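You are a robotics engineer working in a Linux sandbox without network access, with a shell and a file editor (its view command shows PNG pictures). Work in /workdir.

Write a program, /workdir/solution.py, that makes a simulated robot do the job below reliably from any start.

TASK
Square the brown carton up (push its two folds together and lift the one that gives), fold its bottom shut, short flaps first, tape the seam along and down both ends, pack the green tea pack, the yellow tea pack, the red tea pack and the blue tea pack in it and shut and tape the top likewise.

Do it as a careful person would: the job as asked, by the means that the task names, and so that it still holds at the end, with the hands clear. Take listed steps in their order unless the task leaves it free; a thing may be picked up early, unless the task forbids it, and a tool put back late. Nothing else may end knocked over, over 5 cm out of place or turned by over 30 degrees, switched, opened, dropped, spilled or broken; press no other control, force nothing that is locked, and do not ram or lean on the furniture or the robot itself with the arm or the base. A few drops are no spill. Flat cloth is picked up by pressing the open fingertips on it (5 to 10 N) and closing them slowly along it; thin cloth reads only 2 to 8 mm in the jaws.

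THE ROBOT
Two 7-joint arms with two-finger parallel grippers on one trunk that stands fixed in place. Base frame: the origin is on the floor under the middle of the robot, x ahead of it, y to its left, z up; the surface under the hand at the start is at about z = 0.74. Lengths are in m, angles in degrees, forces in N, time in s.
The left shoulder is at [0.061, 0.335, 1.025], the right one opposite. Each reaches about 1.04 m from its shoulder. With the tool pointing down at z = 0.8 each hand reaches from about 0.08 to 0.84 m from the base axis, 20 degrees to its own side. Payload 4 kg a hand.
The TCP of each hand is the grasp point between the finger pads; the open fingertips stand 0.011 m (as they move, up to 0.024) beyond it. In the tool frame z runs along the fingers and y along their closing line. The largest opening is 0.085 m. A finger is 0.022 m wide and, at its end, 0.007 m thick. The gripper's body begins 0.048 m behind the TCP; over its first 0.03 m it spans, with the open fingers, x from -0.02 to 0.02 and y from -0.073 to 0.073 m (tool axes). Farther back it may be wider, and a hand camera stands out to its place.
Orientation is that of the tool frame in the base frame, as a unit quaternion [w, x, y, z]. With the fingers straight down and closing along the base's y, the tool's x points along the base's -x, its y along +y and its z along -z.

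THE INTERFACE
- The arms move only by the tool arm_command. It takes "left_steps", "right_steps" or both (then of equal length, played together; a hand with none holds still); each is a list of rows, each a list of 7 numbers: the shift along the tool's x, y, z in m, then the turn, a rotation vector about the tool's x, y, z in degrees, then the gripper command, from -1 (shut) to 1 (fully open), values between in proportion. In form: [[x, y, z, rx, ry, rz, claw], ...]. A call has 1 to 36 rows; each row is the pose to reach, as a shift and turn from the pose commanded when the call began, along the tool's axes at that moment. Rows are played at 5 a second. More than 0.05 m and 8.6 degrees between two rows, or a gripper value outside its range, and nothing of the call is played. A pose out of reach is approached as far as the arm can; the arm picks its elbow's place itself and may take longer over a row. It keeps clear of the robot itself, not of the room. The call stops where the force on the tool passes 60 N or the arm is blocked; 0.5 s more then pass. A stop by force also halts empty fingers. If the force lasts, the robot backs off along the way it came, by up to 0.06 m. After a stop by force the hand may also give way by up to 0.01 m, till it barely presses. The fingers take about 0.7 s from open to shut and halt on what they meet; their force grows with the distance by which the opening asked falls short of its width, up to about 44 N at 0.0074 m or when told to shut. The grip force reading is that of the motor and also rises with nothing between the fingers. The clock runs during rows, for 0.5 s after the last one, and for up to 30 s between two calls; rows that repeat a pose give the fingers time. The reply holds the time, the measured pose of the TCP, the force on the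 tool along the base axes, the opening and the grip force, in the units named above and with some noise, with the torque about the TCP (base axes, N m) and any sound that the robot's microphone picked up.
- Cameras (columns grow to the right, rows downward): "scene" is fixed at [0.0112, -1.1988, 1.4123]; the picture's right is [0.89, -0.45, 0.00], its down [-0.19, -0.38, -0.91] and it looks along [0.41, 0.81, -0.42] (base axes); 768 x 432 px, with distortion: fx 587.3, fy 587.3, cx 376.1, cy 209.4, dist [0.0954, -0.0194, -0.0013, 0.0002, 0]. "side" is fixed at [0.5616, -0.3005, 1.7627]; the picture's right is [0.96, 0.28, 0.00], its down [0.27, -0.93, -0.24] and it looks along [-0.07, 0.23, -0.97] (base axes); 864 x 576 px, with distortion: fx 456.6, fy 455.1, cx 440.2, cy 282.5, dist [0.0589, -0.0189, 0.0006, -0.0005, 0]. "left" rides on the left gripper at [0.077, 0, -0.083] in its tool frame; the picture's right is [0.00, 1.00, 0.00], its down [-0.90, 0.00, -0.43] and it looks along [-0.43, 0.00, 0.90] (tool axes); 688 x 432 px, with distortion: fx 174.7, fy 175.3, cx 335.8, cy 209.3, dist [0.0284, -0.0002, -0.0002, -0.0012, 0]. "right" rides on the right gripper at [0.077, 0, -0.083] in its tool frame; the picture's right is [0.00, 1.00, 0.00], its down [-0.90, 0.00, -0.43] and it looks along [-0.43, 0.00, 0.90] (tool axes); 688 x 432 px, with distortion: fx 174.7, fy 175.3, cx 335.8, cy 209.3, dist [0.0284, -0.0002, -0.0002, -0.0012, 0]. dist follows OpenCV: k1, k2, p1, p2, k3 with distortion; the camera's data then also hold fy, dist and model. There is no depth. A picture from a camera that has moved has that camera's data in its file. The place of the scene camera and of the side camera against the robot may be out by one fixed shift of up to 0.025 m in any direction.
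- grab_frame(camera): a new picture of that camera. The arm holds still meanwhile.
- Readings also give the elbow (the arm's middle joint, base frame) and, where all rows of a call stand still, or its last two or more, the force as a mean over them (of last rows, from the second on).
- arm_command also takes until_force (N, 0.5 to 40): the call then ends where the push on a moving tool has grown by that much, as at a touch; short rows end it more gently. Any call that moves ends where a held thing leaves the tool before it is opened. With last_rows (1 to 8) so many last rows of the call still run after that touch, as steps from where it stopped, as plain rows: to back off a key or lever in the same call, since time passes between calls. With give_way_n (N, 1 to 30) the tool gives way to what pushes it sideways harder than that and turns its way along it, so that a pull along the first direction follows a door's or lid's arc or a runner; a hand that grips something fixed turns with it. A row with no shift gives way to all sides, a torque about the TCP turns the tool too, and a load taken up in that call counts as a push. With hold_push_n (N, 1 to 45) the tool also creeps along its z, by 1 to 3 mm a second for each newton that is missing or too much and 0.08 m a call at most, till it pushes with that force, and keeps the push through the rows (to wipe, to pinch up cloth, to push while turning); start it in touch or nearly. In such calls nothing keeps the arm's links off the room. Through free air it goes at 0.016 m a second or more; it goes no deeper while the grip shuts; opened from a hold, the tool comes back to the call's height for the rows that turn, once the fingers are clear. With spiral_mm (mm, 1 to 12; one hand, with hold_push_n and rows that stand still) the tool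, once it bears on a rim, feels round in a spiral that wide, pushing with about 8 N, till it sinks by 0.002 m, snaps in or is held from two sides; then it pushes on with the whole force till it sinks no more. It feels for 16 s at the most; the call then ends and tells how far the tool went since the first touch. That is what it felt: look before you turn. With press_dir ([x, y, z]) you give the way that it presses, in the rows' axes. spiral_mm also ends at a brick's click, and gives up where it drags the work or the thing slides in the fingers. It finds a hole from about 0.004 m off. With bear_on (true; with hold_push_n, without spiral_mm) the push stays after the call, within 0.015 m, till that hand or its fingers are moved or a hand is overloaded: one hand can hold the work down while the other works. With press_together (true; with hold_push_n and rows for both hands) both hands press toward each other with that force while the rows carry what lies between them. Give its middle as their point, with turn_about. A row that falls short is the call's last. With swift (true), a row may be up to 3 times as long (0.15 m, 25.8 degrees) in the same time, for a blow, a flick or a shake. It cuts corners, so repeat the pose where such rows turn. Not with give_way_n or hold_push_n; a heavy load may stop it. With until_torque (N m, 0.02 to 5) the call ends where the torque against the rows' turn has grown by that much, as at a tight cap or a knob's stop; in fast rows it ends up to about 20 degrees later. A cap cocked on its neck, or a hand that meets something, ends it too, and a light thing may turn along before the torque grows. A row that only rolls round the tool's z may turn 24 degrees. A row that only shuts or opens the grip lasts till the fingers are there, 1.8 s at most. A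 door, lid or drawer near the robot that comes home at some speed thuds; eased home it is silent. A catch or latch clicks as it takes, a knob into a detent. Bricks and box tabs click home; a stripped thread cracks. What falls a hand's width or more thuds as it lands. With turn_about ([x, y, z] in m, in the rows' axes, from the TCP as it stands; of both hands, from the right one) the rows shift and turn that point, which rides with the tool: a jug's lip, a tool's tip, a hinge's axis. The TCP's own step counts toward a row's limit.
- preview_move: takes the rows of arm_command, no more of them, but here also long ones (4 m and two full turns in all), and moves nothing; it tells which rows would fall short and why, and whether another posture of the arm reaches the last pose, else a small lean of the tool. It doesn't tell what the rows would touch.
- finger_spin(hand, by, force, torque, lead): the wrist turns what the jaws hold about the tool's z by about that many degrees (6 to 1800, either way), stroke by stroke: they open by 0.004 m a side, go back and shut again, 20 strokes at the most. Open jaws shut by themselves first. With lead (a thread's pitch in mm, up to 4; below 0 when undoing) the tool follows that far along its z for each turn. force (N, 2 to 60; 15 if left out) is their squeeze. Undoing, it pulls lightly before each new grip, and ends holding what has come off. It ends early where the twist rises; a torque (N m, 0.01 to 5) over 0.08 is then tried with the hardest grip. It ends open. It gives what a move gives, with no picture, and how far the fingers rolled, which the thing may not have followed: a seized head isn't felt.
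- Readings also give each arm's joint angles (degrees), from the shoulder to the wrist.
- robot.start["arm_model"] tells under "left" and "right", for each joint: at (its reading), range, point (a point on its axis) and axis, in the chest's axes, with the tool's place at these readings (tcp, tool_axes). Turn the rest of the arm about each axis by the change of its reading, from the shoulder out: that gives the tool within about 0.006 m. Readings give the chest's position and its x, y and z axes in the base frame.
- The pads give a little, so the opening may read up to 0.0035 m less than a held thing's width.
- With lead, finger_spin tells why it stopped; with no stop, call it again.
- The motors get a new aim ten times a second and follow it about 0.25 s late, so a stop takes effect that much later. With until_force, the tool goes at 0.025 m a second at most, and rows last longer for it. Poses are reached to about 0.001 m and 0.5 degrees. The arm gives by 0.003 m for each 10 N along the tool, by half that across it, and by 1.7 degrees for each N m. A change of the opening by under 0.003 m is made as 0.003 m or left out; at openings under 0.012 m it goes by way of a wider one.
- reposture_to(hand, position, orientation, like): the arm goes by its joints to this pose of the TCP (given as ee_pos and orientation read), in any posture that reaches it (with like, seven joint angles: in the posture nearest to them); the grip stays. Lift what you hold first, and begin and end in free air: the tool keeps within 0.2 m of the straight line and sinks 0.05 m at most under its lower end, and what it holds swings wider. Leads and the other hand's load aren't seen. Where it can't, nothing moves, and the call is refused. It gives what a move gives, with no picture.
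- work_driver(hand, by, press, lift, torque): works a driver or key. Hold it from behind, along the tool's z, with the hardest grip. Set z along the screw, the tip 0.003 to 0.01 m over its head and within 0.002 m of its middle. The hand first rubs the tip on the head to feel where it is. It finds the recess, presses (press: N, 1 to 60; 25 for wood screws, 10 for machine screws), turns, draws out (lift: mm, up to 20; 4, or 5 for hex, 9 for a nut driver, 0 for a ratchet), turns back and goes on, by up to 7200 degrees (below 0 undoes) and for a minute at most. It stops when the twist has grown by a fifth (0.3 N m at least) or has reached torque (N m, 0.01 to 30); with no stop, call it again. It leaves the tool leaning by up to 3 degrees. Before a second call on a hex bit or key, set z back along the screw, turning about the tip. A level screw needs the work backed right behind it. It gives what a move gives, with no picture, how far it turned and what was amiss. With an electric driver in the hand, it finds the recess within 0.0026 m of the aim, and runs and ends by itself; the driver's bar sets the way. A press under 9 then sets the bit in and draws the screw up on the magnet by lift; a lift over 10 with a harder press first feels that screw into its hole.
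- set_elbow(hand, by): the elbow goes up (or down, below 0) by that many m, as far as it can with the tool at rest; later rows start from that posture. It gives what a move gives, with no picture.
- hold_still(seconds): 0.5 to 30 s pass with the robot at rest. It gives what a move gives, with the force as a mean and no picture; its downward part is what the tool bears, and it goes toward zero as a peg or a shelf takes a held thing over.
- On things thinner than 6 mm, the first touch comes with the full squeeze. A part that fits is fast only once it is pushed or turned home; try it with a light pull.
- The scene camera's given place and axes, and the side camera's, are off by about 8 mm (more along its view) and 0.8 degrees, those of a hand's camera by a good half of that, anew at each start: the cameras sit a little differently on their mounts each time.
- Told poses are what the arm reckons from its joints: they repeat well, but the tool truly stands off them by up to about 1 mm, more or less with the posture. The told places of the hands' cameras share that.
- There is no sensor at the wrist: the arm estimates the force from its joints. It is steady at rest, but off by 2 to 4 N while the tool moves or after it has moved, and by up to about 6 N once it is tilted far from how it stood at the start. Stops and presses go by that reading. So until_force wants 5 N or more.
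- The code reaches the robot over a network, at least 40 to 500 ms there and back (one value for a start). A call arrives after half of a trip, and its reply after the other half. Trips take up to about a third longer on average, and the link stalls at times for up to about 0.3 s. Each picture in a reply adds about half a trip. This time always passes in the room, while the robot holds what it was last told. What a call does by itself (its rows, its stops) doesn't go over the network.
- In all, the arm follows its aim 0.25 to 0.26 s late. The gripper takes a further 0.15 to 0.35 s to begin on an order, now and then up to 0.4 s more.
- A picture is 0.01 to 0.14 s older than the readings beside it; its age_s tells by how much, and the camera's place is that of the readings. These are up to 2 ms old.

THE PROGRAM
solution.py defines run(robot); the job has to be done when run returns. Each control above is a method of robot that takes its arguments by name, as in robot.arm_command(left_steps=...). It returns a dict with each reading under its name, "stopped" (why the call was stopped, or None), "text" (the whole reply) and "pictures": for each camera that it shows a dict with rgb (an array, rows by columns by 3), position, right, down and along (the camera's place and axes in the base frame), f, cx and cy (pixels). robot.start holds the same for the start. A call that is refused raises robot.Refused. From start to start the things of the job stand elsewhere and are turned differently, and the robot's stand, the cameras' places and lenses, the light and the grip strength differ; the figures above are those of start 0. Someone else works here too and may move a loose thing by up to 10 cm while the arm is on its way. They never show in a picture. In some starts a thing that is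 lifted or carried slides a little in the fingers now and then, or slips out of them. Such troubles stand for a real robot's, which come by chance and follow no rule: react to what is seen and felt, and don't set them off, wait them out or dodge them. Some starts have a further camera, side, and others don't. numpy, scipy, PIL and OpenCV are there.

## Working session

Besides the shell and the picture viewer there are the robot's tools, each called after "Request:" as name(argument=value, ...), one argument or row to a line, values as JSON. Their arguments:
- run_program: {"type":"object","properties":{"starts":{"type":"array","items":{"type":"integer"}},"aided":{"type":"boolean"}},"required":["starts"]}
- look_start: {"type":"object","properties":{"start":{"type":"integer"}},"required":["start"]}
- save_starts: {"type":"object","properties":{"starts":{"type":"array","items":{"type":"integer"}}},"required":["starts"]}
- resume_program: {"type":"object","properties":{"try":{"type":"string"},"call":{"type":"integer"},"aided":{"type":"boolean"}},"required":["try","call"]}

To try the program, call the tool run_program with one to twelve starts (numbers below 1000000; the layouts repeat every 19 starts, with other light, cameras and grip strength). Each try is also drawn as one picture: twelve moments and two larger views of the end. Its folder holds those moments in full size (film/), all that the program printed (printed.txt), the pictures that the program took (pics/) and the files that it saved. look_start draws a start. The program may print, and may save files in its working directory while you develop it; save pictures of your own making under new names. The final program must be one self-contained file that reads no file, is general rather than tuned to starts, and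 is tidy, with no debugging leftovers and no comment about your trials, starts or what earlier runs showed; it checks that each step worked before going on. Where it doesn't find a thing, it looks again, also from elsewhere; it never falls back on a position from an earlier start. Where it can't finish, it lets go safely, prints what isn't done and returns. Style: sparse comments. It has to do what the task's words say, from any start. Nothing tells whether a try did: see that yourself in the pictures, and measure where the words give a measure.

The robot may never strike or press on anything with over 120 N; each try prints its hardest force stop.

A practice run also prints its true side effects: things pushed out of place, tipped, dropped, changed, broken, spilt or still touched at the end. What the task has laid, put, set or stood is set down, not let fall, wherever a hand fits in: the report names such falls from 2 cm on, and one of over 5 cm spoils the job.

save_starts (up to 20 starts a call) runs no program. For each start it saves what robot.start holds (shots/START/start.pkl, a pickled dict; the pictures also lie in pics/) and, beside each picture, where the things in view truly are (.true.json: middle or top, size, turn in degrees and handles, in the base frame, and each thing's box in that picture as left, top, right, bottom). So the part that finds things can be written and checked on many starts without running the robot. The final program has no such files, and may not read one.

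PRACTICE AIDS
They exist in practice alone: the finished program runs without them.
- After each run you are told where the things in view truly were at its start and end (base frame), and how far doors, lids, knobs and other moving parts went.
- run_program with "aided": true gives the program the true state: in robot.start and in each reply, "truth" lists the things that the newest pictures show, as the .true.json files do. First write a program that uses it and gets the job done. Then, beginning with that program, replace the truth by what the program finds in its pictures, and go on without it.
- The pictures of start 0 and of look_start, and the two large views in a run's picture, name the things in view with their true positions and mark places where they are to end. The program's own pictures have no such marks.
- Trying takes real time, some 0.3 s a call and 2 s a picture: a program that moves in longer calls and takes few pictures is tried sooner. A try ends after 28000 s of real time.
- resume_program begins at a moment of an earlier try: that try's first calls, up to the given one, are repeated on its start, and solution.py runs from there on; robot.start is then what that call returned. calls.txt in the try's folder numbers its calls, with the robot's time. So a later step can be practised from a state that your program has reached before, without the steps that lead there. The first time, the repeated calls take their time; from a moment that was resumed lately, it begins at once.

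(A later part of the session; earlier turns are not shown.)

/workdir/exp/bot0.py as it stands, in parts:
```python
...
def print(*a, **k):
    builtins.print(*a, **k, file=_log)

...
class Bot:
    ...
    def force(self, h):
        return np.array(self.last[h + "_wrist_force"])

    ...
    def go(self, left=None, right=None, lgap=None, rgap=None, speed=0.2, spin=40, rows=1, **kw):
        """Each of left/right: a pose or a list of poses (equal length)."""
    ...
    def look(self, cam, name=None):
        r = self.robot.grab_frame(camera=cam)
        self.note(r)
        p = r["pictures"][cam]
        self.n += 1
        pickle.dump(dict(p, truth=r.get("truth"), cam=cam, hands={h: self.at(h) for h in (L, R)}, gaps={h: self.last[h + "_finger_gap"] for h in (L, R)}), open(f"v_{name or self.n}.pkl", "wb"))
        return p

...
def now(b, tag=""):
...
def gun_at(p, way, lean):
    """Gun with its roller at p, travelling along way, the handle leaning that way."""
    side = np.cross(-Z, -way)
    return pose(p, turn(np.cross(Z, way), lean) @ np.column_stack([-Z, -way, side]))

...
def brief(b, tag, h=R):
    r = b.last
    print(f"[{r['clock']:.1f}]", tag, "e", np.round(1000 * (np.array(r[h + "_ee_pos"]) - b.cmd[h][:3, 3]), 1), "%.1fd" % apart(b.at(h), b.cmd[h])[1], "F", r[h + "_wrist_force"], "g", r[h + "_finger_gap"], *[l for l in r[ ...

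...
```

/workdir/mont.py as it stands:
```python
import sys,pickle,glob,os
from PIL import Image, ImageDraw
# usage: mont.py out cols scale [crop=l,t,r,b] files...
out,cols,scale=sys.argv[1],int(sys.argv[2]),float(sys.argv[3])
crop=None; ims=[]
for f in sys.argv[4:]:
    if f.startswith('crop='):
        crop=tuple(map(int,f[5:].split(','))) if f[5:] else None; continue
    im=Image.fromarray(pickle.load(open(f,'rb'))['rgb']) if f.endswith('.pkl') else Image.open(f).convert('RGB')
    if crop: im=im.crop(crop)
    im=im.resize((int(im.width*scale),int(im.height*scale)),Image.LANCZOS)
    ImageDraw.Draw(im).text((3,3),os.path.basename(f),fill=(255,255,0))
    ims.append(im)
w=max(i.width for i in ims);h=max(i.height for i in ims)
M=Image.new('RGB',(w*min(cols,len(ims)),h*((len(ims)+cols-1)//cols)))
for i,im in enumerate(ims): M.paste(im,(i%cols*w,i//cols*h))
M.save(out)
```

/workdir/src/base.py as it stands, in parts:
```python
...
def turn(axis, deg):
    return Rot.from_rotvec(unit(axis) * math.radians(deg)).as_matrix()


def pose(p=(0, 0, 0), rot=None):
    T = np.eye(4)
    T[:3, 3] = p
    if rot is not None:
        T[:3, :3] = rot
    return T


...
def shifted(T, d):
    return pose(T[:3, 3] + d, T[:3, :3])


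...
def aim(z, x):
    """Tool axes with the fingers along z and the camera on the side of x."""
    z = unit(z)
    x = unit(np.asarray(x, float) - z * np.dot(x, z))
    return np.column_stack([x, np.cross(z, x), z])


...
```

View /workdir/tmp/a.png

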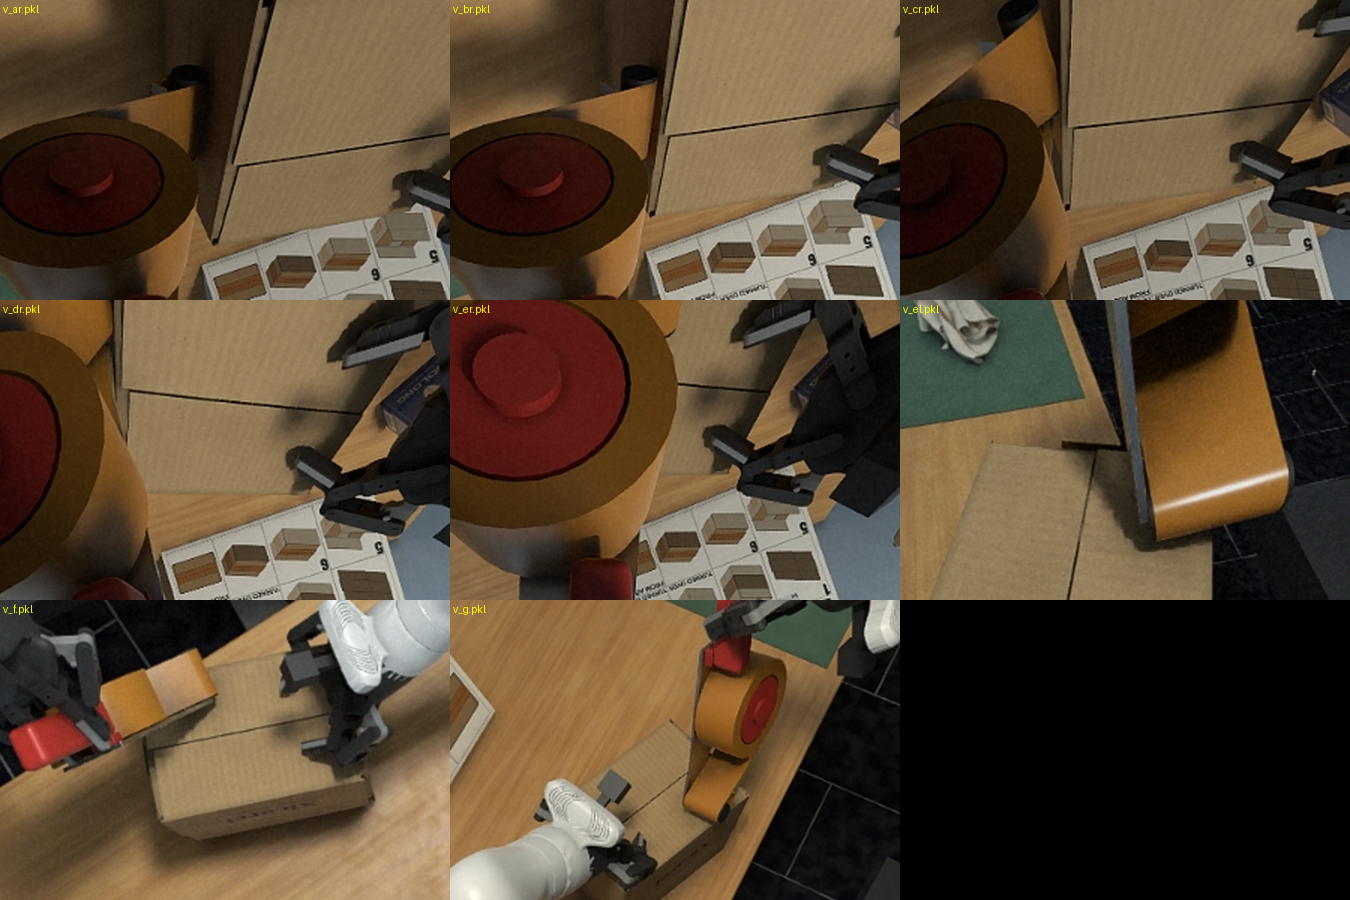

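```bash
cd /workdir
cat > exp/e12.py <<'E'

def run(robot):
    b = Bot(robot)
    b.cmd[L] = shifted(b.cmd[L], -0.01 * Z)
    W = pose((0.4825, -0.2908, 0.8613), turn(Z, -99))
    grip = pose((-0.205, 0.031, 0.0), turn(Y, -55) @ aim(-Z, X))
    g = lambda x, z, lean: W @ gun_at((x, -0.003, z), -X, lean) @ grip
    def at(x, z, lean, tag=None):
        b.go(right=g(x, z, lean), speed=0.04, spin=20)
        brief(b, f"{x} {z} {lean}")
        if tag:
            b.look("left", tag + "l"); b.look("right", tag + "r")
    at(0.13, 0.005, -15); at(0.104, 0.005, -15)
    at(0.104, 0.045, -15); at(0.104, 0.058, -15); at(0.102, 0.063, -15, "a"); at(0.092, 0.063, -15); at(0.08, 0.061, -15); at(0.05, 0.060, -15, "b"); at(0.01, 0.060, -15, "c")
    now(b)
    for k in range(3):
        b.go(left=shifted(b.cmd[L], 0.01 * Z), speed=0.03); now(b, "left up")
    b.go(left=shifted(b.cmd[L], -0.03 * Z), speed=0.03); now(b, "left down")
    for z in (0.064, 0.068, 0.072, 0.078, 0.085, 0.095, 0.11):
        at(0.01, z, -15, "d" if z == 0.078 else None)
    b.look("left", "el")
    b.go(left=shifted(b.cmd[L], 0.06 * Z), speed=0.03); now(b, "left up")
    b.look("side", "f"); b.look("left", "g"); print([t["name"] for t in b.last["truth"] if "carton" not in t["name"]])
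E
./mk exp/e12.py
```

```text
(no output)
```

Request:
resume_program(
  try="021_start18",
  call=107,
  aided=true,
)

```text
start 18: the program ran to its end; ended at 253 s after 34 calls; force stops 0; side effects: tape gun is still touched; picture: runs/023_start18/film.png
truly, at the start (base frame, m): brown carton middle [0.495, -0.165, 0.742], turned -99.0 degrees; tea pack middle [0.347, 0.006, 0.78], turned -178.0 degrees; brown carton inside top [0.451, -0.158, 0.813], turned -99.0 degrees; tea pack middle [0.53, 0.144, 0.78], turned -96.0 degrees; tea pack middle [0.633, 0.176, 0.78], turned -82.0 degrees; tea pack middle [0.605, 0.039, 0.78], turned 132.0 degrees; brown carton left bottom flap middle [0.418, -0.123, 0.748], turned to 0.0 degrees (shut 90.0, open 0.0); brown carton front bottom flap middle [0.409, -0.152, 0.742], turned to 0.0 degrees (shut 90.0, open 0.0); brown carton left wall middle [0.499, -0.135, 0.748], turned to 2.0 degrees (shut 90.0, open 0.0); brown carton back bottom flap middle [0.388, -0.29, 0.751], turned to 0.0 degrees (shut 90.0, open 0.0); brown carton back wall middle [0.473, -0.303, 0.751], turned to 178.0 degrees (shut 90.0, open 0.0); brown carton left top flap middle [0.581, -0.148, 0.748], turned to 0.0 degrees (shut 90.0, open 0.0); brown carton front top flap middle [0.58, -0.179, 0.742], turned to 0.0 degrees (shut 90.0, open 0.0); brown carton back top flap middle [0.558, -0.317, 0.751], turned to 0.0 degrees (shut 90.0, open 0.0)
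truly, at the end (base frame, m): brown carton middle [0.411, -0.281, 0.861], turned -99.0 degrees; tea pack middle [0.347, 0.006, 0.78], turned -178.0 degrees; brown carton inside top [0.482, -0.293, 0.906], turned -99.0 degrees; tea pack middle [0.53, 0.144, 0.78], turned -96.0 degrees; tea pack middle [0.633, 0.176, 0.78], turned -82.0 degrees; tea pack middle [0.605, 0.039, 0.78], turned 132.0 degrees; brown carton left bottom flap middle [0.494, -0.225, 0.908], turned to 90.0 degrees (shut 90.0, open 0.0); red tape gun middle [0.463, -0.381, 1.098], turned 89.0 degrees; brown carton front bottom flap middle [0.446, -0.287, 0.912], turned to 90.3 degrees (shut 90.0, open 0.0); brown carton back bottom flap middle [0.518, -0.294, 0.912], turned to 90.3 degrees (shut 90.0, open 0.0); brown carton left wall middle [0.498, -0.19, 0.861], turned to 91.8 degrees (shut 90.0, open 0.0); brown carton right bottom flap middle [0.47, -0.355, 0.908], turned to 90.0 degrees (shut 90.0, open 0.0); brown carton back wall middle [0.553, -0.3, 0.861], turned to 88.2 degrees (shut 90.0, open 0.0); brown carton right wall middle [0.466, -0.391, 0.861], turned to 91.8 degrees (shut 90.0, open 0.0); brown carton left top flap middle [0.498, -0.19, 0.779], turned to -0.0 degrees (shut 90.0, open 0.0); brown carton front top flap middle [0.411, -0.281, 0.775], turned to 0.3 degrees (shut 90.0, open 0.0)
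truly, parts that move: brown carton left bottom flap turns from 90 (shut) to 0 (open) degrees: 0 at the start, 0 to 90 on the way, 90 at the end; brown carton front bottom flap turns from 90 (shut) to 0 (open) degrees: 0 at the start, 0 to 90.4 on the way, 90.3 at the end; brown carton left wall turns from 90 (shut) to 0 (open) degrees: 2 at the start, 2 to 92 on the way, 91.8 at the end; brown carton back bottom flap turns from 90 (shut) to 0 (open) degrees: 0 at the start, 0 to 90.4 on the way, 90.3 at the end; brown carton back wall turns from 90 (shut) to 0 (open) degrees: 178 at the start, 88 to 178 on the way, 88.2 at the end; brown carton left top flap turns from 90 (shut) to 0 (open) degrees: 0 at the start, 0 to 0 on the way, -0 at the end; brown carton front top flap turns from 90 (shut) to 0 (open) degrees: 0 at the start, -0.5 to 0.3 on the way, 0.3 at the end; brown carton back top flap turns from 90 (shut) to 0 (open) degrees: 0 at the start, 0 to 0 on the way, 0 at the end
```

```bash
cd /workdir; ./lg 190; python3 mont.py tmp/a.png 3 1.5 crop=230,0,530,200 last/v_[acd]r.pkl crop=200,60,500,260 last/v_[acde]l.pkl last/v_g.pkl crop=150,230,450,430 last/v_f.pkl; tail -1 last/calls.txt
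```

```text
/workdir/runs/023_start18
[222.8] 0.13 0.005 -15 e [ 0.4 -0.2  0.2] 0.1d F [1.3, -0.8, -5.5] g 0.0292
[224.3] 0.104 0.005 -15 e [-0.6 -2.4  0.8] 1.6d F [1.3, -4.9, -6.5] g 0.0292 heard: rip
[225.9] 0.104 0.045 -15 e [-0.6 -1.3 -0.3] 1.4d F [2.9, -4.5, -6.2] g 0.0292
[226.9] 0.104 0.058 -15 e [-0.5 -0.5  1.3] 0.6d F [2.8, -2.6, -3.8] g 0.0292
[227.8] 0.102 0.063 -15 e [ 0.5 -0.1  0.8] 0.2d F [3.6, -0.9, -5.1] g 0.0292 heard: snap, rip
[229.3] 0.092 0.063 -15 e [-0.8 -3.3  3.6] 1.6d F [1.2, -8.4, 2.8] g 0.0288
[230.3] 0.08 0.061 -15 e [-1.5 -6.9  8.4] 3.4d F [-0.6, -16.0, 11.0] g 0.0283
[231.8] 0.05 0.06 -15 e [-0.1  0.8  3.5] 0.9d F [1.0, -1.4, 1.5] g 0.0265 heard: rip
[233.9] 0.01 0.06 -15 e [-0.5  0.6  3.5] 0.9d F [1.9, -2.2, 2.9] g 0.0265 heard: rip
[233.9]  rbf=90.1 lw=91.8 lbf=90.0 fbf=90.3 bbf=90.4 @[0.412, -0.281, 0.861] yaw -99.0 F [0.2, -3.9, 20.6] [1.9, -2.2, 2.9]
[235.8] left up rbf=90.0 lw=91.8 lbf=90.0 fbf=90.3 bbf=90.4 @[0.412, -0.281, 0.861] yaw -99.0 F [-0.5, -2.8, 9.7] [2.1, -1.7, 2.4]
  cut: stopped in row 2 (left hand): the held thing left the tool; the commanded pose is now the measured one []
[239.3] left up rbf=90.0 lw=91.8 lbf=90.0 fbf=90.3 bbf=90.3 @[0.411, -0.281, 0.861] yaw -99.0 F [0.0, -3.3, 0.4] [2.2, -1.0, -4.2]
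[240.3] left up rbf=90.0 lw=91.8 lbf=90.0 fbf=90.3 bbf=90.3 @[0.411, -0.281, 0.861] yaw -99.0 F [1.5, -3.0, -0.2] [2.3, -1.0, -4.1]
[242.0] left down rbf=90.0 lw=91.8 lbf=90.0 fbf=90.3 bbf=90.3 @[0.411, -0.281, 0.861] yaw -99.0 F [-0.9, -1.6, 13.9] [2.2, -0.9, -4.5]
[242.9] 0.01 0.064 -15 e [0.  1.2 3.7] 1.0d F [2.6, -1.0, -5.1] g 0.0265
[243.7] 0.01 0.068 -15 e [-0.6  1.1  3.3] 1.0d F [2.3, -0.5, -5.0] g 0.0265
[244.6] 0.01 0.072 -15 e [-0.3  0.4  3.8] 1.0d F [2.1, -0.5, -5.6] g 0.0265
[245.4] 0.01 0.078 -15 e [-0.2  0.3  4.2] 0.9d F [2.5, -0.5, -5.6] g 0.0265
[246.7] 0.01 0.085 -15 e [-0.6  0.4  3.8] 0.9d F [2.6, -1.0, -6.0] g 0.0265
[247.7] 0.01 0.095 -15 e [-0.4  0.6  3.7] 1.0d F [2.4, -1.1, -6.2] g 0.0265
[248.8] 0.01 0.11 -15 e [-1.1 -0.   3.4] 1.0d F [0.9, -0.3, -6.8] g 0.0265
  cut: stopped in row 4 (left hand): the held thing left the tool; the commanded pose is now the measured one []
[252.2] left up rbf=90.0 lw=91.8 lbf=90.0 fbf=90.3 bbf=90.3 @[0.411, -0.281, 0.861] yaw -99.0 F [0.7, -3.4, 0.1] [0.8, -0.3, -6.8]
['tea pack', 'tea pack', 'tea pack', 'tea pack', 'red tape gun']
141 252.6 s grab_frame
```

View /workdir/tmp/a.png

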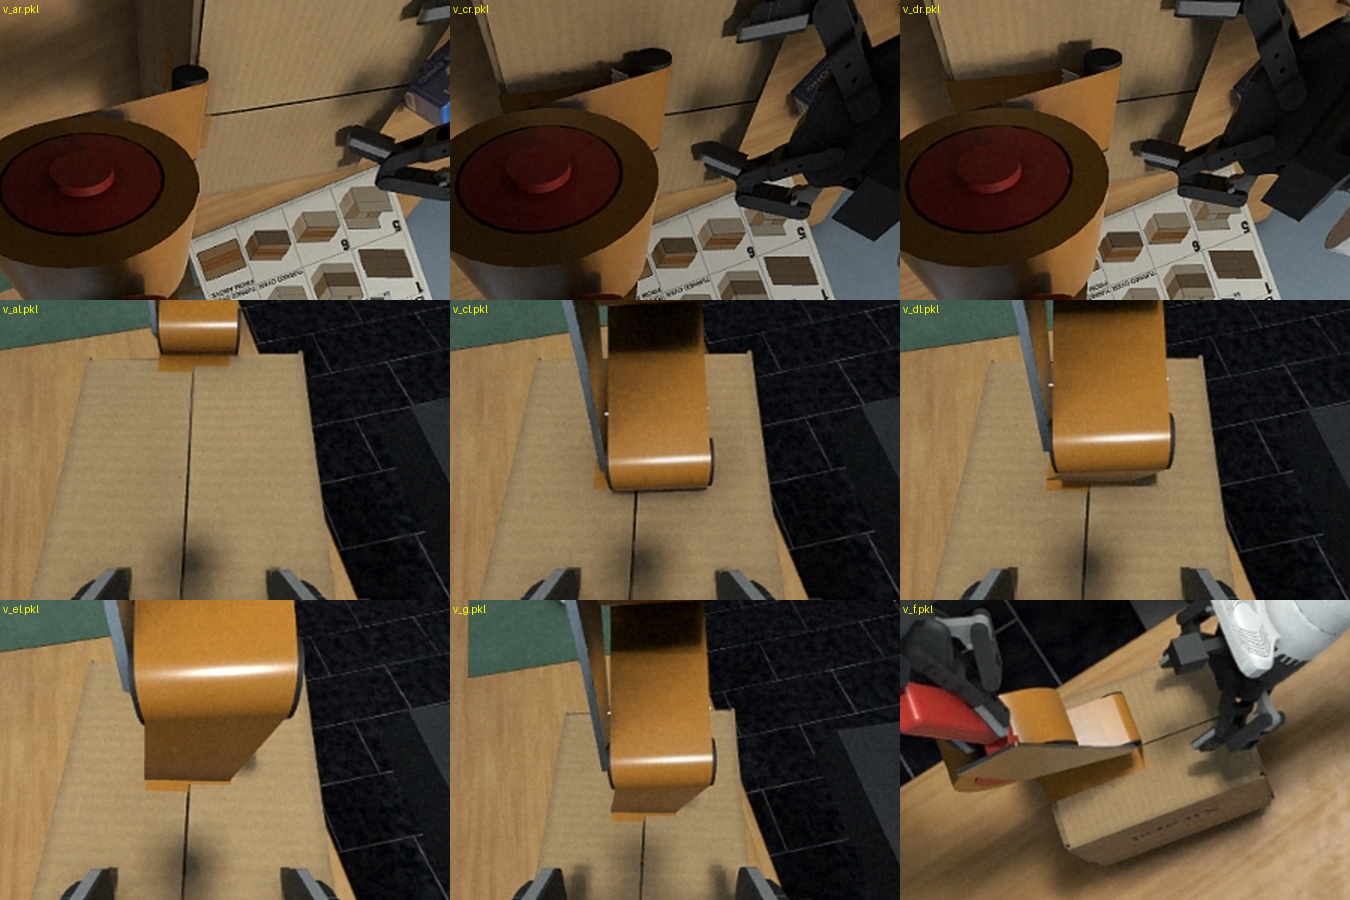

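```bash
cd /workdir
cat > exp/e13.py <<'E'

def run(robot):
    b = Bot(robot)
    W = pose((0.4825, -0.2908, 0.8613), turn(Z, -99))
    grip = pose((-0.205, 0.031, 0.0), turn(Y, -55) @ aim(-Z, X))
    g = lambda x, z, lean: W @ gun_at((x, 0.002, z), -X, lean) @ grip
    def at(x, z, lean, tag=None, cam="left", speed=0.04):
        b.go(right=g(x, z, lean), speed=speed, spin=20)
        brief(b, f"{x} {z} {lean}")
        if tag:
            b.look(cam, tag)
    for z in (0.115, 0.12, 0.125, 0.135, 0.15):
        at(0.01, z, -15)
    b.look("left", "a")
    at(0.2, 0.15, -15, "b", "side", 0.15); b.look("right", "c"); b.look("left", "d")
    b.go(left=shifted(b.cmd[L], -0.065 * Z), speed=0.05); now(b, "left down")
    at(0.13, 0.0, -15, speed=0.15); at(0.098, 0.0, -15); at(0.098, 0.02, -15); at(0.098, 0.04, -15); at(0.13, 0.04, -15, "e", "right")
    for x in (0.15, 0.16, 0.17, 0.18):
        at(x, 0.04, -15)
    at(0.22, 0.04, -15, "f", "right")
    at(0.2, 0.1, -15, speed=0.15); at(-0.025, 0.1, -15, speed=0.15); at(-0.025, 0.072, -15)
    for z in (0.069, 0.068, 0.067, 0.066, 0.065, 0.064, 0.063, 0.062):
        at(-0.025, z, -15)
    at(-0.025, 0.09, -15, "g")
    at(0.03, 0.09, -15, "h")
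    at(0.08, 0.09, -15, "i")
E
./mk exp/e13.py
```

```text
(no output)
```

Request:
resume_program(
  try="023_start18",
  call=141,
  aided=true,
)

```text
start 18: the program ran to its end; ended at 296 s after 40 calls; force stops 0; side effects: carton back bottom is still touched; carton front bottom is still touched; tape gun is still touched; picture: runs/024_start18/film.png
truly, at the start (base frame, m): brown carton middle [0.495, -0.165, 0.742], turned -99.0 degrees; tea pack middle [0.347, 0.006, 0.78], turned -178.0 degrees; brown carton inside top [0.451, -0.158, 0.813], turned -99.0 degrees; tea pack middle [0.53, 0.144, 0.78], turned -96.0 degrees; tea pack middle [0.633, 0.176, 0.78], turned -82.0 degrees; tea pack middle [0.605, 0.039, 0.78], turned 132.0 degrees; brown carton left bottom flap middle [0.418, -0.123, 0.748], turned to 0.0 degrees (shut 90.0, open 0.0); brown carton front bottom flap middle [0.409, -0.152, 0.742], turned to 0.0 degrees (shut 90.0, open 0.0); brown carton left wall middle [0.499, -0.135, 0.748], turned to 2.0 degrees (shut 90.0, open 0.0); brown carton back bottom flap middle [0.388, -0.29, 0.751], turned to 0.0 degrees (shut 90.0, open 0.0); brown carton back wall middle [0.473, -0.303, 0.751], turned to 178.0 degrees (shut 90.0, open 0.0); brown carton left top flap middle [0.581, -0.148, 0.748], turned to 0.0 degrees (shut 90.0, open 0.0); brown carton front top flap middle [0.58, -0.179, 0.742], turned to 0.0 degrees (shut 90.0, open 0.0); brown carton back top flap middle [0.558, -0.317, 0.751], turned to 0.0 degrees (shut 90.0, open 0.0)
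truly, at the end (base frame, m): brown carton middle [0.413, -0.282, 0.861], turned -99.0 degrees; tea pack middle [0.347, 0.006, 0.78], turned -178.0 degrees; brown carton inside top [0.484, -0.293, 0.906], turned -99.0 degrees; tea pack middle [0.53, 0.144, 0.78], turned -96.0 degrees; tea pack middle [0.633, 0.176, 0.78], turned -82.0 degrees; tea pack middle [0.605, 0.039, 0.78], turned 132.0 degrees; brown carton left bottom flap middle [0.496, -0.226, 0.908], turned to 90.0 degrees (shut 90.0, open 0.0); brown carton front bottom flap middle [0.449, -0.287, 0.912], turned to 90.3 degrees (shut 90.0, open 0.0); brown carton back bottom flap middle [0.521, -0.294, 0.912], turned to 90.3 degrees (shut 90.0, open 0.0); brown carton left wall middle [0.501, -0.19, 0.861], turned to 91.8 degrees (shut 90.0, open 0.0); red tape gun middle [0.457, -0.454, 1.074], turned 91.0 degrees; brown carton back wall middle [0.556, -0.3, 0.861], turned to 88.2 degrees (shut 90.0, open 0.0); brown carton right bottom flap middle [0.473, -0.356, 0.908], turned to 90.0 degrees (shut 90.0, open 0.0); brown carton left top flap middle [0.501, -0.19, 0.779], turned to -0.0 degrees (shut 90.0, open 0.0); brown carton right wall middle [0.468, -0.391, 0.861], turned to 91.8 degrees (shut 90.0, open 0.0); brown carton front top flap middle [0.412, -0.281, 0.775], turned to -1.7 degrees (shut 90.0, open 0.0)
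truly, parts that move: brown carton left bottom flap turns from 90 (shut) to 0 (open) degrees: 0 at the start, 0 to 90 on the way, 90 at the end; brown carton front bottom flap turns from 90 (shut) to 0 (open) degrees: 0 at the start, 0 to 90.4 on the way, 90.3 at the end; brown carton left wall turns from 90 (shut) to 0 (open) degrees: 2 at the start, 2 to 92 on the way, 91.8 at the end; brown carton back bottom flap turns from 90 (shut) to 0 (open) degrees: 0 at the start, 0 to 90.4 on the way, 90.3 at the end; brown carton back wall turns from 90 (shut) to 0 (open) degrees: 178 at the start, 88 to 178 on the way, 88.2 at the end; brown carton left top flap turns from 90 (shut) to 0 (open) degrees: 0 at the start, 0 to 0 on the way, -0 at the end; brown carton front top flap turns from 90 (shut) to 0 (open) degrees: 0 at the start, -1.7 to 0.3 on the way, -1.7 at the end; brown carton back top flap turns from 90 (shut) to 0 (open) degrees: 0 at the start, 0 to 0 on the way, 0 at the end
```

```bash
cd /workdir; ./lg 190 | sed 's/ g 0.0265//'; python3 mont.py tmp/a.png 3 1.5 crop=300,0,600,200 last/v_[cef].pkl crop=200,60,500,260 last/v_[adghi].pkl crop=150,230,450,430 last/v_b.pkl; tail -1 last/calls.txt
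```

```text
/workdir/runs/024_start18
[253.5] 0.01 0.115 -15 e [-0.1  0.4  0. ] 0.3d F [0.0, -0.1, -6.3]
[254.4] 0.01 0.12 -15 e [ 0.5 -0.   0.3] 0.3d F [0.7, 0.3, -7.0]
[255.2] 0.01 0.125 -15 e [ 0.3 -0.1  0.6] 0.3d F [1.1, -0.1, -7.7]
[256.2] 0.01 0.135 -15 e [-0.2  0.4  0.3] 0.3d F [0.9, -1.0, -6.0]
[257.3] 0.01 0.15 -15 e [0.1 0.6 0.5] 0.3d F [0.7, -1.2, -5.0]
[259.7] 0.2 0.15 -15 e [ 0.3 -0.5  0.1] 0.1d F [0.5, -0.1, -5.6] heard: snap
[262.4] left down rbf=90.0 lw=91.8 lbf=90.0 fbf=90.3 bbf=90.3 @[0.413, -0.281, 0.861] yaw -99.0 F [0.1, -0.9, 20.1] [0.5, 0.1, -5.4]
[264.3] 0.13 0.0 -15 e [-0.3  0.4  0.6] 0.1d F [1.1, -0.3, -3.8]
[265.7] 0.098 0.0 -15 e [-0.9 -3.   0.3] 2.6d F [-0.2, -6.9, -3.4] heard: rip
[266.9] 0.098 0.02 -15 e [-0.7 -2.6 -0.3] 2.8d F [-0.2, -7.4, -5.8] heard: rip
[268.2] 0.098 0.04 -15 e [-0.8 -2.7 -0.3] 2.7d F [-0.3, -5.6, -6.5] heard: rip
[269.6] 0.13 0.04 -15 e [-0.2  0.2 -0.1] 0.2d F [1.4, -0.5, -4.6]
[271.1] 0.15 0.04 -15 e [-0.2  0.5  0. ] 0.1d F [1.0, 1.0, -6.0]
[272.1] 0.16 0.04 -15 e [-0.4 -0.1  0.1] 0.1d F [2.3, 0.4, -5.8]
[273.1] 0.17 0.04 -15 e [0.4 0.5 0.7] 0.2d F [2.1, -0.2, -4.3]
[274.2] 0.18 0.04 -15 e [0.5 0.2 0.2] 0.1d F [1.6, -0.9, -4.1]
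[275.8] 0.22 0.04 -15 e [-0.4  0.1  0.2] 0.1d F [1.5, 0.5, -5.5] heard: snap
[277.5] 0.2 0.1 -15 e [0.3 0.8 0.6] 0.2d F [2.2, -1.6, -5.0]
[280.5] -0.025 0.1 -15 e [ 1.  -0.4  0.1] 0.2d F [0.6, -0.7, -4.8]
[281.9] -0.025 0.072 -15 e [ 0.8 -0.7  0.3] 0.1d F [1.0, -1.0, -4.5]
[282.7] -0.025 0.069 -15 e [ 0.8 -0.2 -0.1] 0.1d F [0.8, -0.8, -4.8]
[283.6] -0.025 0.068 -15 e [-0.2 -0.5  0.3] 0.2d F [1.0, -1.0, -4.5]
[284.4] -0.025 0.067 -15 e [-0.  -0.4  0.5] 0.1d F [1.1, -1.0, -4.6]
[285.3] -0.025 0.066 -15 e [-0.  -0.3  0.8] 0.6d F [0.2, -1.7, -1.7]
[286.1] -0.025 0.065 -15 e [-0.1 -0.5  1.7] 0.6d F [0.3, -1.8, -0.9] heard: rip
[287.0] -0.025 0.064 -15 e [-0.1 -0.8  2.3] 0.9d F [-0.5, -1.9, 1.8]
[287.8] -0.025 0.063 -15 e [-0.2 -0.5  3.1] 0.9d F [-0.2, -1.9, 2.3]
[288.6] -0.025 0.062 -15 e [-0.3 -0.5  3.4] 1.1d F [-0.1, -2.8, 3.4]
[290.1] -0.025 0.09 -15 e [-0.4 -0.4  0.3] 0.2d F [1.3, -2.1, -5.1]
[293.1] 0.03 0.09 -15 e [ 0.3 -0.5  0. ] 0.1d F [1.5, 0.0, -5.0]
[295.4] 0.08 0.09 -15 e [ 0.2 -0.5  0. ] 0.1d F [0.5, 0.0, -5.7] heard: snap
181 295.5 s grab_frame
```

View /workdir/tmp/a.png

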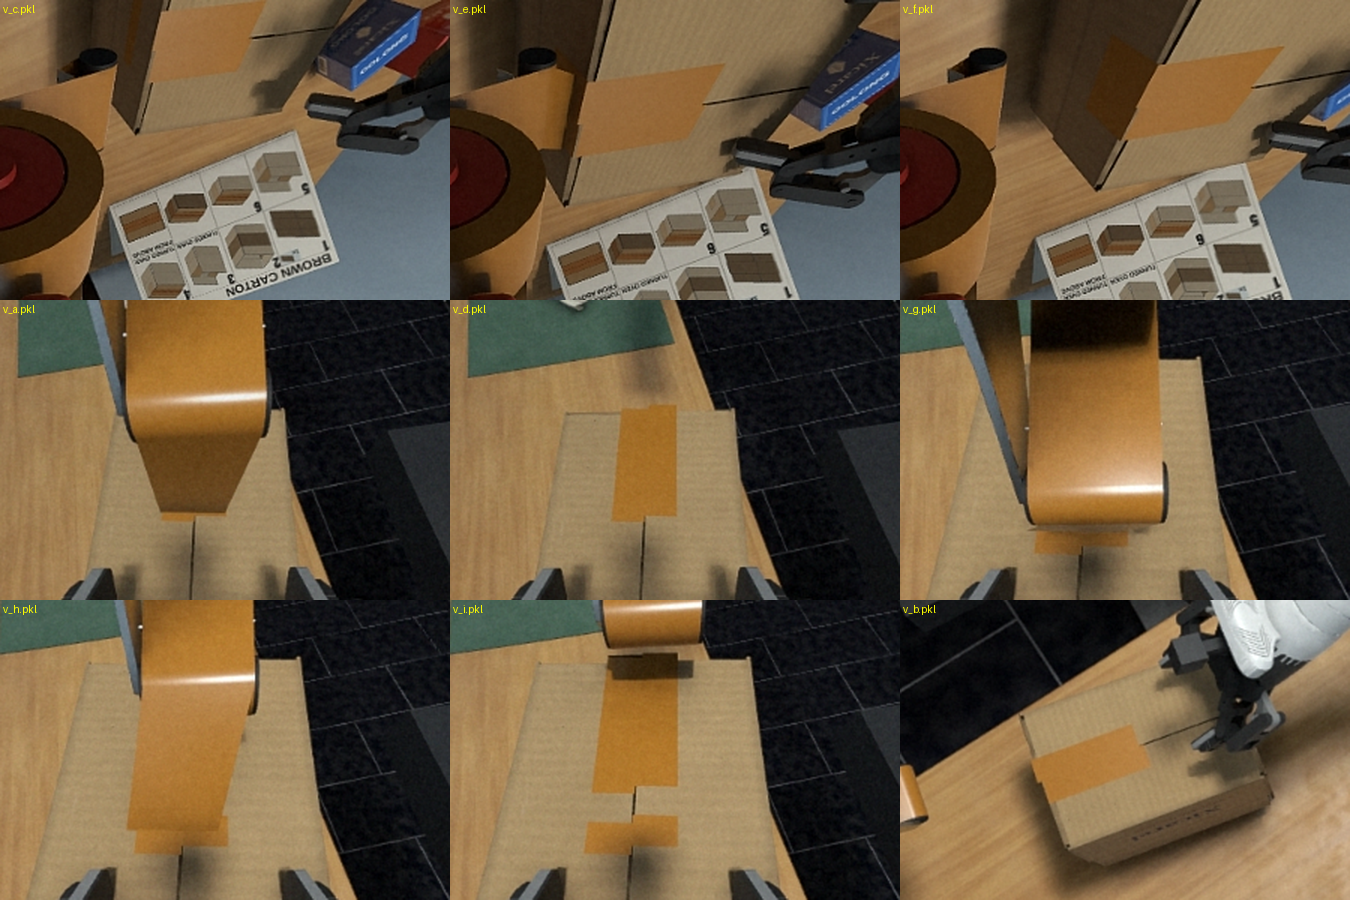

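```bash
cd /workdir
cat > exp/e13.py <<'E'

def run(robot):
    b = Bot(robot)
    W = pose((0.4825, -0.2908, 0.8613), turn(Z, -99))
    grip = pose((-0.207, 0.031, 0.0), turn(Y, -55) @ aim(-Z, X))
    g = lambda x, z, lean: W @ gun_at((x, 0.002, z), -X, lean) @ grip
    def at(x, z, lean, tag=None, cam="left", speed=0.04):
        b.go(right=g(x, z, lean), speed=speed, spin=35)
        brief(b, f"{x} {z} {lean}")
        if tag:
            b.look(cam, tag)
    at(-0.005, 0.08, -30, speed=0.15); at(-0.005, 0.058, -30)
    for lean in (-45, -60, -75):
        at(0.06, 0.085, lean, speed=0.15)
        for z in (0.074, 0.070, 0.066, 0.062, 0.056):
            at(0.06, z, lean, f"{-lean}" if z == 0.056 else None, "right")
    at(0.06, 0.09, -75, "z")
E
./mk exp/e13.py
```

```text
(no output)
```

Request:
resume_program(
  try="024_start18",
  call=181,
  aided=true,
)

```text
start 18: the program ran to its end; ended at 318 s after 25 calls; force stops 0; side effects: carton back bottom is still touched; carton front bottom is still touched; tape gun is still touched; picture: runs/025_start18/film.png
truly, at the start (base frame, m): brown carton middle [0.495, -0.165, 0.742], turned -99.0 degrees; tea pack middle [0.347, 0.006, 0.78], turned -178.0 degrees; brown carton inside top [0.451, -0.158, 0.813], turned -99.0 degrees; tea pack middle [0.53, 0.144, 0.78], turned -96.0 degrees; tea pack middle [0.633, 0.176, 0.78], turned -82.0 degrees; tea pack middle [0.605, 0.039, 0.78], turned 132.0 degrees; brown carton left bottom flap middle [0.418, -0.123, 0.748], turned to 0.0 degrees (shut 90.0, open 0.0); brown carton front bottom flap middle [0.409, -0.152, 0.742], turned to 0.0 degrees (shut 90.0, open 0.0); brown carton left wall middle [0.499, -0.135, 0.748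], turned to 2.0 degrees (shut 90.0, open 0.0); brown carton back bottom flap middle [0.388, -0.29, 0.751], turned to 0.0 degrees (shut 90.0, open 0.0); brown carton back wall middle [0.473, -0.303, 0.751], turned to 178.0 degrees (shut 90.0, open 0.0); brown carton left top flap middle [0.581, -0.148, 0.748], turned to 0.0 degrees (shut 90.0, open 0.0); brown carton front top flap middle [0.58, -0.179, 0.742], turned to 0.0 degrees (shut 90.0, open 0.0); brown carton back top flap middle [0.558, -0.317, 0.751], turned to 0.0 degrees (shut 90.0, open 0.0)
truly, at the end (base frame, m): brown carton middle [0.414, -0.282, 0.861], turned -99.0 degrees; tea pack middle [0.347, 0.006, 0.78], turned -178.0 degrees; brown carton inside top [0.485, -0.293, 0.906], turned -99.0 degrees; tea pack middle [0.53, 0.144, 0.78], turned -96.0 degrees; tea pack middle [0.633, 0.176, 0.78], turned -82.0 degrees; tea pack middle [0.605, 0.039, 0.78], turned 132.0 degrees; brown carton left bottom flap middle [0.497, -0.226, 0.908], turned to 90.0 degrees (shut 90.0, open 0.0); brown carton front bottom flap middle [0.449, -0.287, 0.912], turned to 90.3 degrees (shut 90.0, open 0.0); brown carton back bottom flap middle [0.521, -0.294, 0.912], turned to 90.3 degrees (shut 90.0, open 0.0); brown carton left wall middle [0.502, -0.19, 0.861], turned to 91.8 degrees (shut 90.0, open 0.0); red tape gun middle [0.452, -0.498, 0.943], turned 83.0 degrees; brown carton back wall middle [0.556, -0.3, 0.861], turned to 88.2 degrees (shut 90.0, open 0.0); brown carton right bottom flap middle [0.473, -0.356, 0.908], turned to 90.0 degrees (shut 90.0, open 0.0); brown carton left top flap middle [0.502, -0.19, 0.779], turned to -0.0 degrees (shut 90.0, open 0.0); brown carton right wall middle [0.469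, -0.391, 0.861], turned to 91.8 degrees (shut 90.0, open 0.0); brown carton front top flap middle [0.413, -0.281, 0.775], turned to -2.1 degrees (shut 90.0, open 0.0)
truly, parts that move: brown carton left bottom flap turns from 90 (shut) to 0 (open) degrees: 0 at the start, 0 to 90 on the way, 90 at the end; brown carton front bottom flap turns from 90 (shut) to 0 (open) degrees: 0 at the start, 0 to 90.3 on the way, 90.3 at the end; brown carton left wall turns from 90 (shut) to 0 (open) degrees: 2 at the start, 2 to 91.8 on the way, 91.8 at the end; brown carton back bottom flap turns from 90 (shut) to 0 (open) degrees: 0 at the start, 0 to 90.3 on the way, 90.3 at the end; brown carton back wall turns from 90 (shut) to 0 (open) degrees: 178 at the start, 88.2 to 178 on the way, 88.2 at the end; brown carton left top flap turns from 90 (shut) to 0 (open) degrees: 0 at the start, 0 to 0 on the way, -0 at the end; brown carton front top flap turns from 90 (shut) to 0 (open) degrees: 0 at the start, -2.1 to 0.3 on the way, -2.1 at the end; brown carton back top flap turns from 90 (shut) to 0 (open) degrees: 0 at the start, 0 to 0 on the way, 0 at the end
```

```bash
cd /workdir; ./lg 190 | sed 's/ g 0.0265//'; python3 mont.py tmp/a.png 3 4 crop=280,0,400,90 last/v_[467]?.pkl; tail -1 last/calls.txt
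```

```text
/workdir/runs/025_start18
[296.9] -0.005 0.08 -30 e [0.3 0.3 0.1] 0.2d F [1.9, -1.0, -4.8]
[298.1] -0.005 0.058 -30 e [ 0.1 -0.1  2.8] 1.3d F [2.0, -1.8, 0.7] g 0.026 heard: rip
[299.6] 0.06 0.085 -45 e [0.3 0.1 0.1] 0.3d F [0.7, -0.3, -5.9] g 0.026
[300.8] 0.06 0.074 -45 e [0.7 0.1 0.3] 0.3d F [1.0, 0.1, -4.9] g 0.026
[301.6] 0.06 0.07 -45 e [0.4 0.6 0.2] 0.3d F [1.1, 0.3, -5.6] g 0.026
[302.4] 0.06 0.066 -45 e [0.9 0.4 0.3] 0.3d F [1.0, 0.5, -5.9] g 0.026
[303.3] 0.06 0.062 -45 e [1.  0.6 0.8] 0.2d F [1.2, 1.1, -4.3] g 0.026
[304.1] 0.06 0.056 -45 e [0.5 0.3 2.6] 1.4d F [1.2, 1.5, -0.1] g 0.0256 heard: snap, rip
[305.6] 0.06 0.085 -60 e [1.1 0.6 0.5] 0.2d F [1.0, 0.1, -6.8] g 0.026 heard: snap
[306.8] 0.06 0.074 -60 e [ 0.4  0.5 -0.3] 0.3d F [1.1, -0.9, -6.9] g 0.026
[307.6] 0.06 0.07 -60 e [1.2 0.2 0.6] 0.2d F [1.2, -0.5, -7.0] g 0.026
[308.5] 0.06 0.066 -60 e [0.9 0.3 1.1] 0.5d F [1.0, -0.8, -5.1] g 0.026
[309.3] 0.06 0.062 -60 e [-0.  -1.3  2. ] 1.4d F [0.7, -2.9, -1.4] g 0.0256
[310.2] 0.06 0.056 -60 e [-0.7 -2.9  3.8] 2.1d F [0.2, -5.4, 2.1] g 0.0256
[311.6] 0.06 0.085 -75 e [ 1.1 -0.5 -0.3] 0.2d F [0.8, -0.4, -7.9] g 0.026
[312.7] 0.06 0.074 -75 e [ 0.6 -0.2  0.8] 0.3d F [0.7, -1.9, -7.0] g 0.026
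[313.5] 0.06 0.07 -75 e [ 0.3 -1.9  1.9] 0.8d F [0.7, -4.3, -4.6] g 0.026
[314.4] 0.06 0.066 -75 e [ 0.2 -3.2  2.9] 1.3d F [0.2, -6.4, -2.8] g 0.026
[315.2] 0.06 0.062 -75 e [-0.2 -4.7  3.6] 1.9d F [-0.6, -7.8, -0.5] g 0.026
[316.1] 0.06 0.056 -75 e [-0.5 -5.9  4.8] 2.6d F [-1.2, -9.9, 1.7] g 0.026
[317.9] 0.06 0.09 -75 e [1.  0.1 0.2] 0.2d F [0.5, -0.9, -8.8] g 0.026
206 318.1 s grab_frame
```

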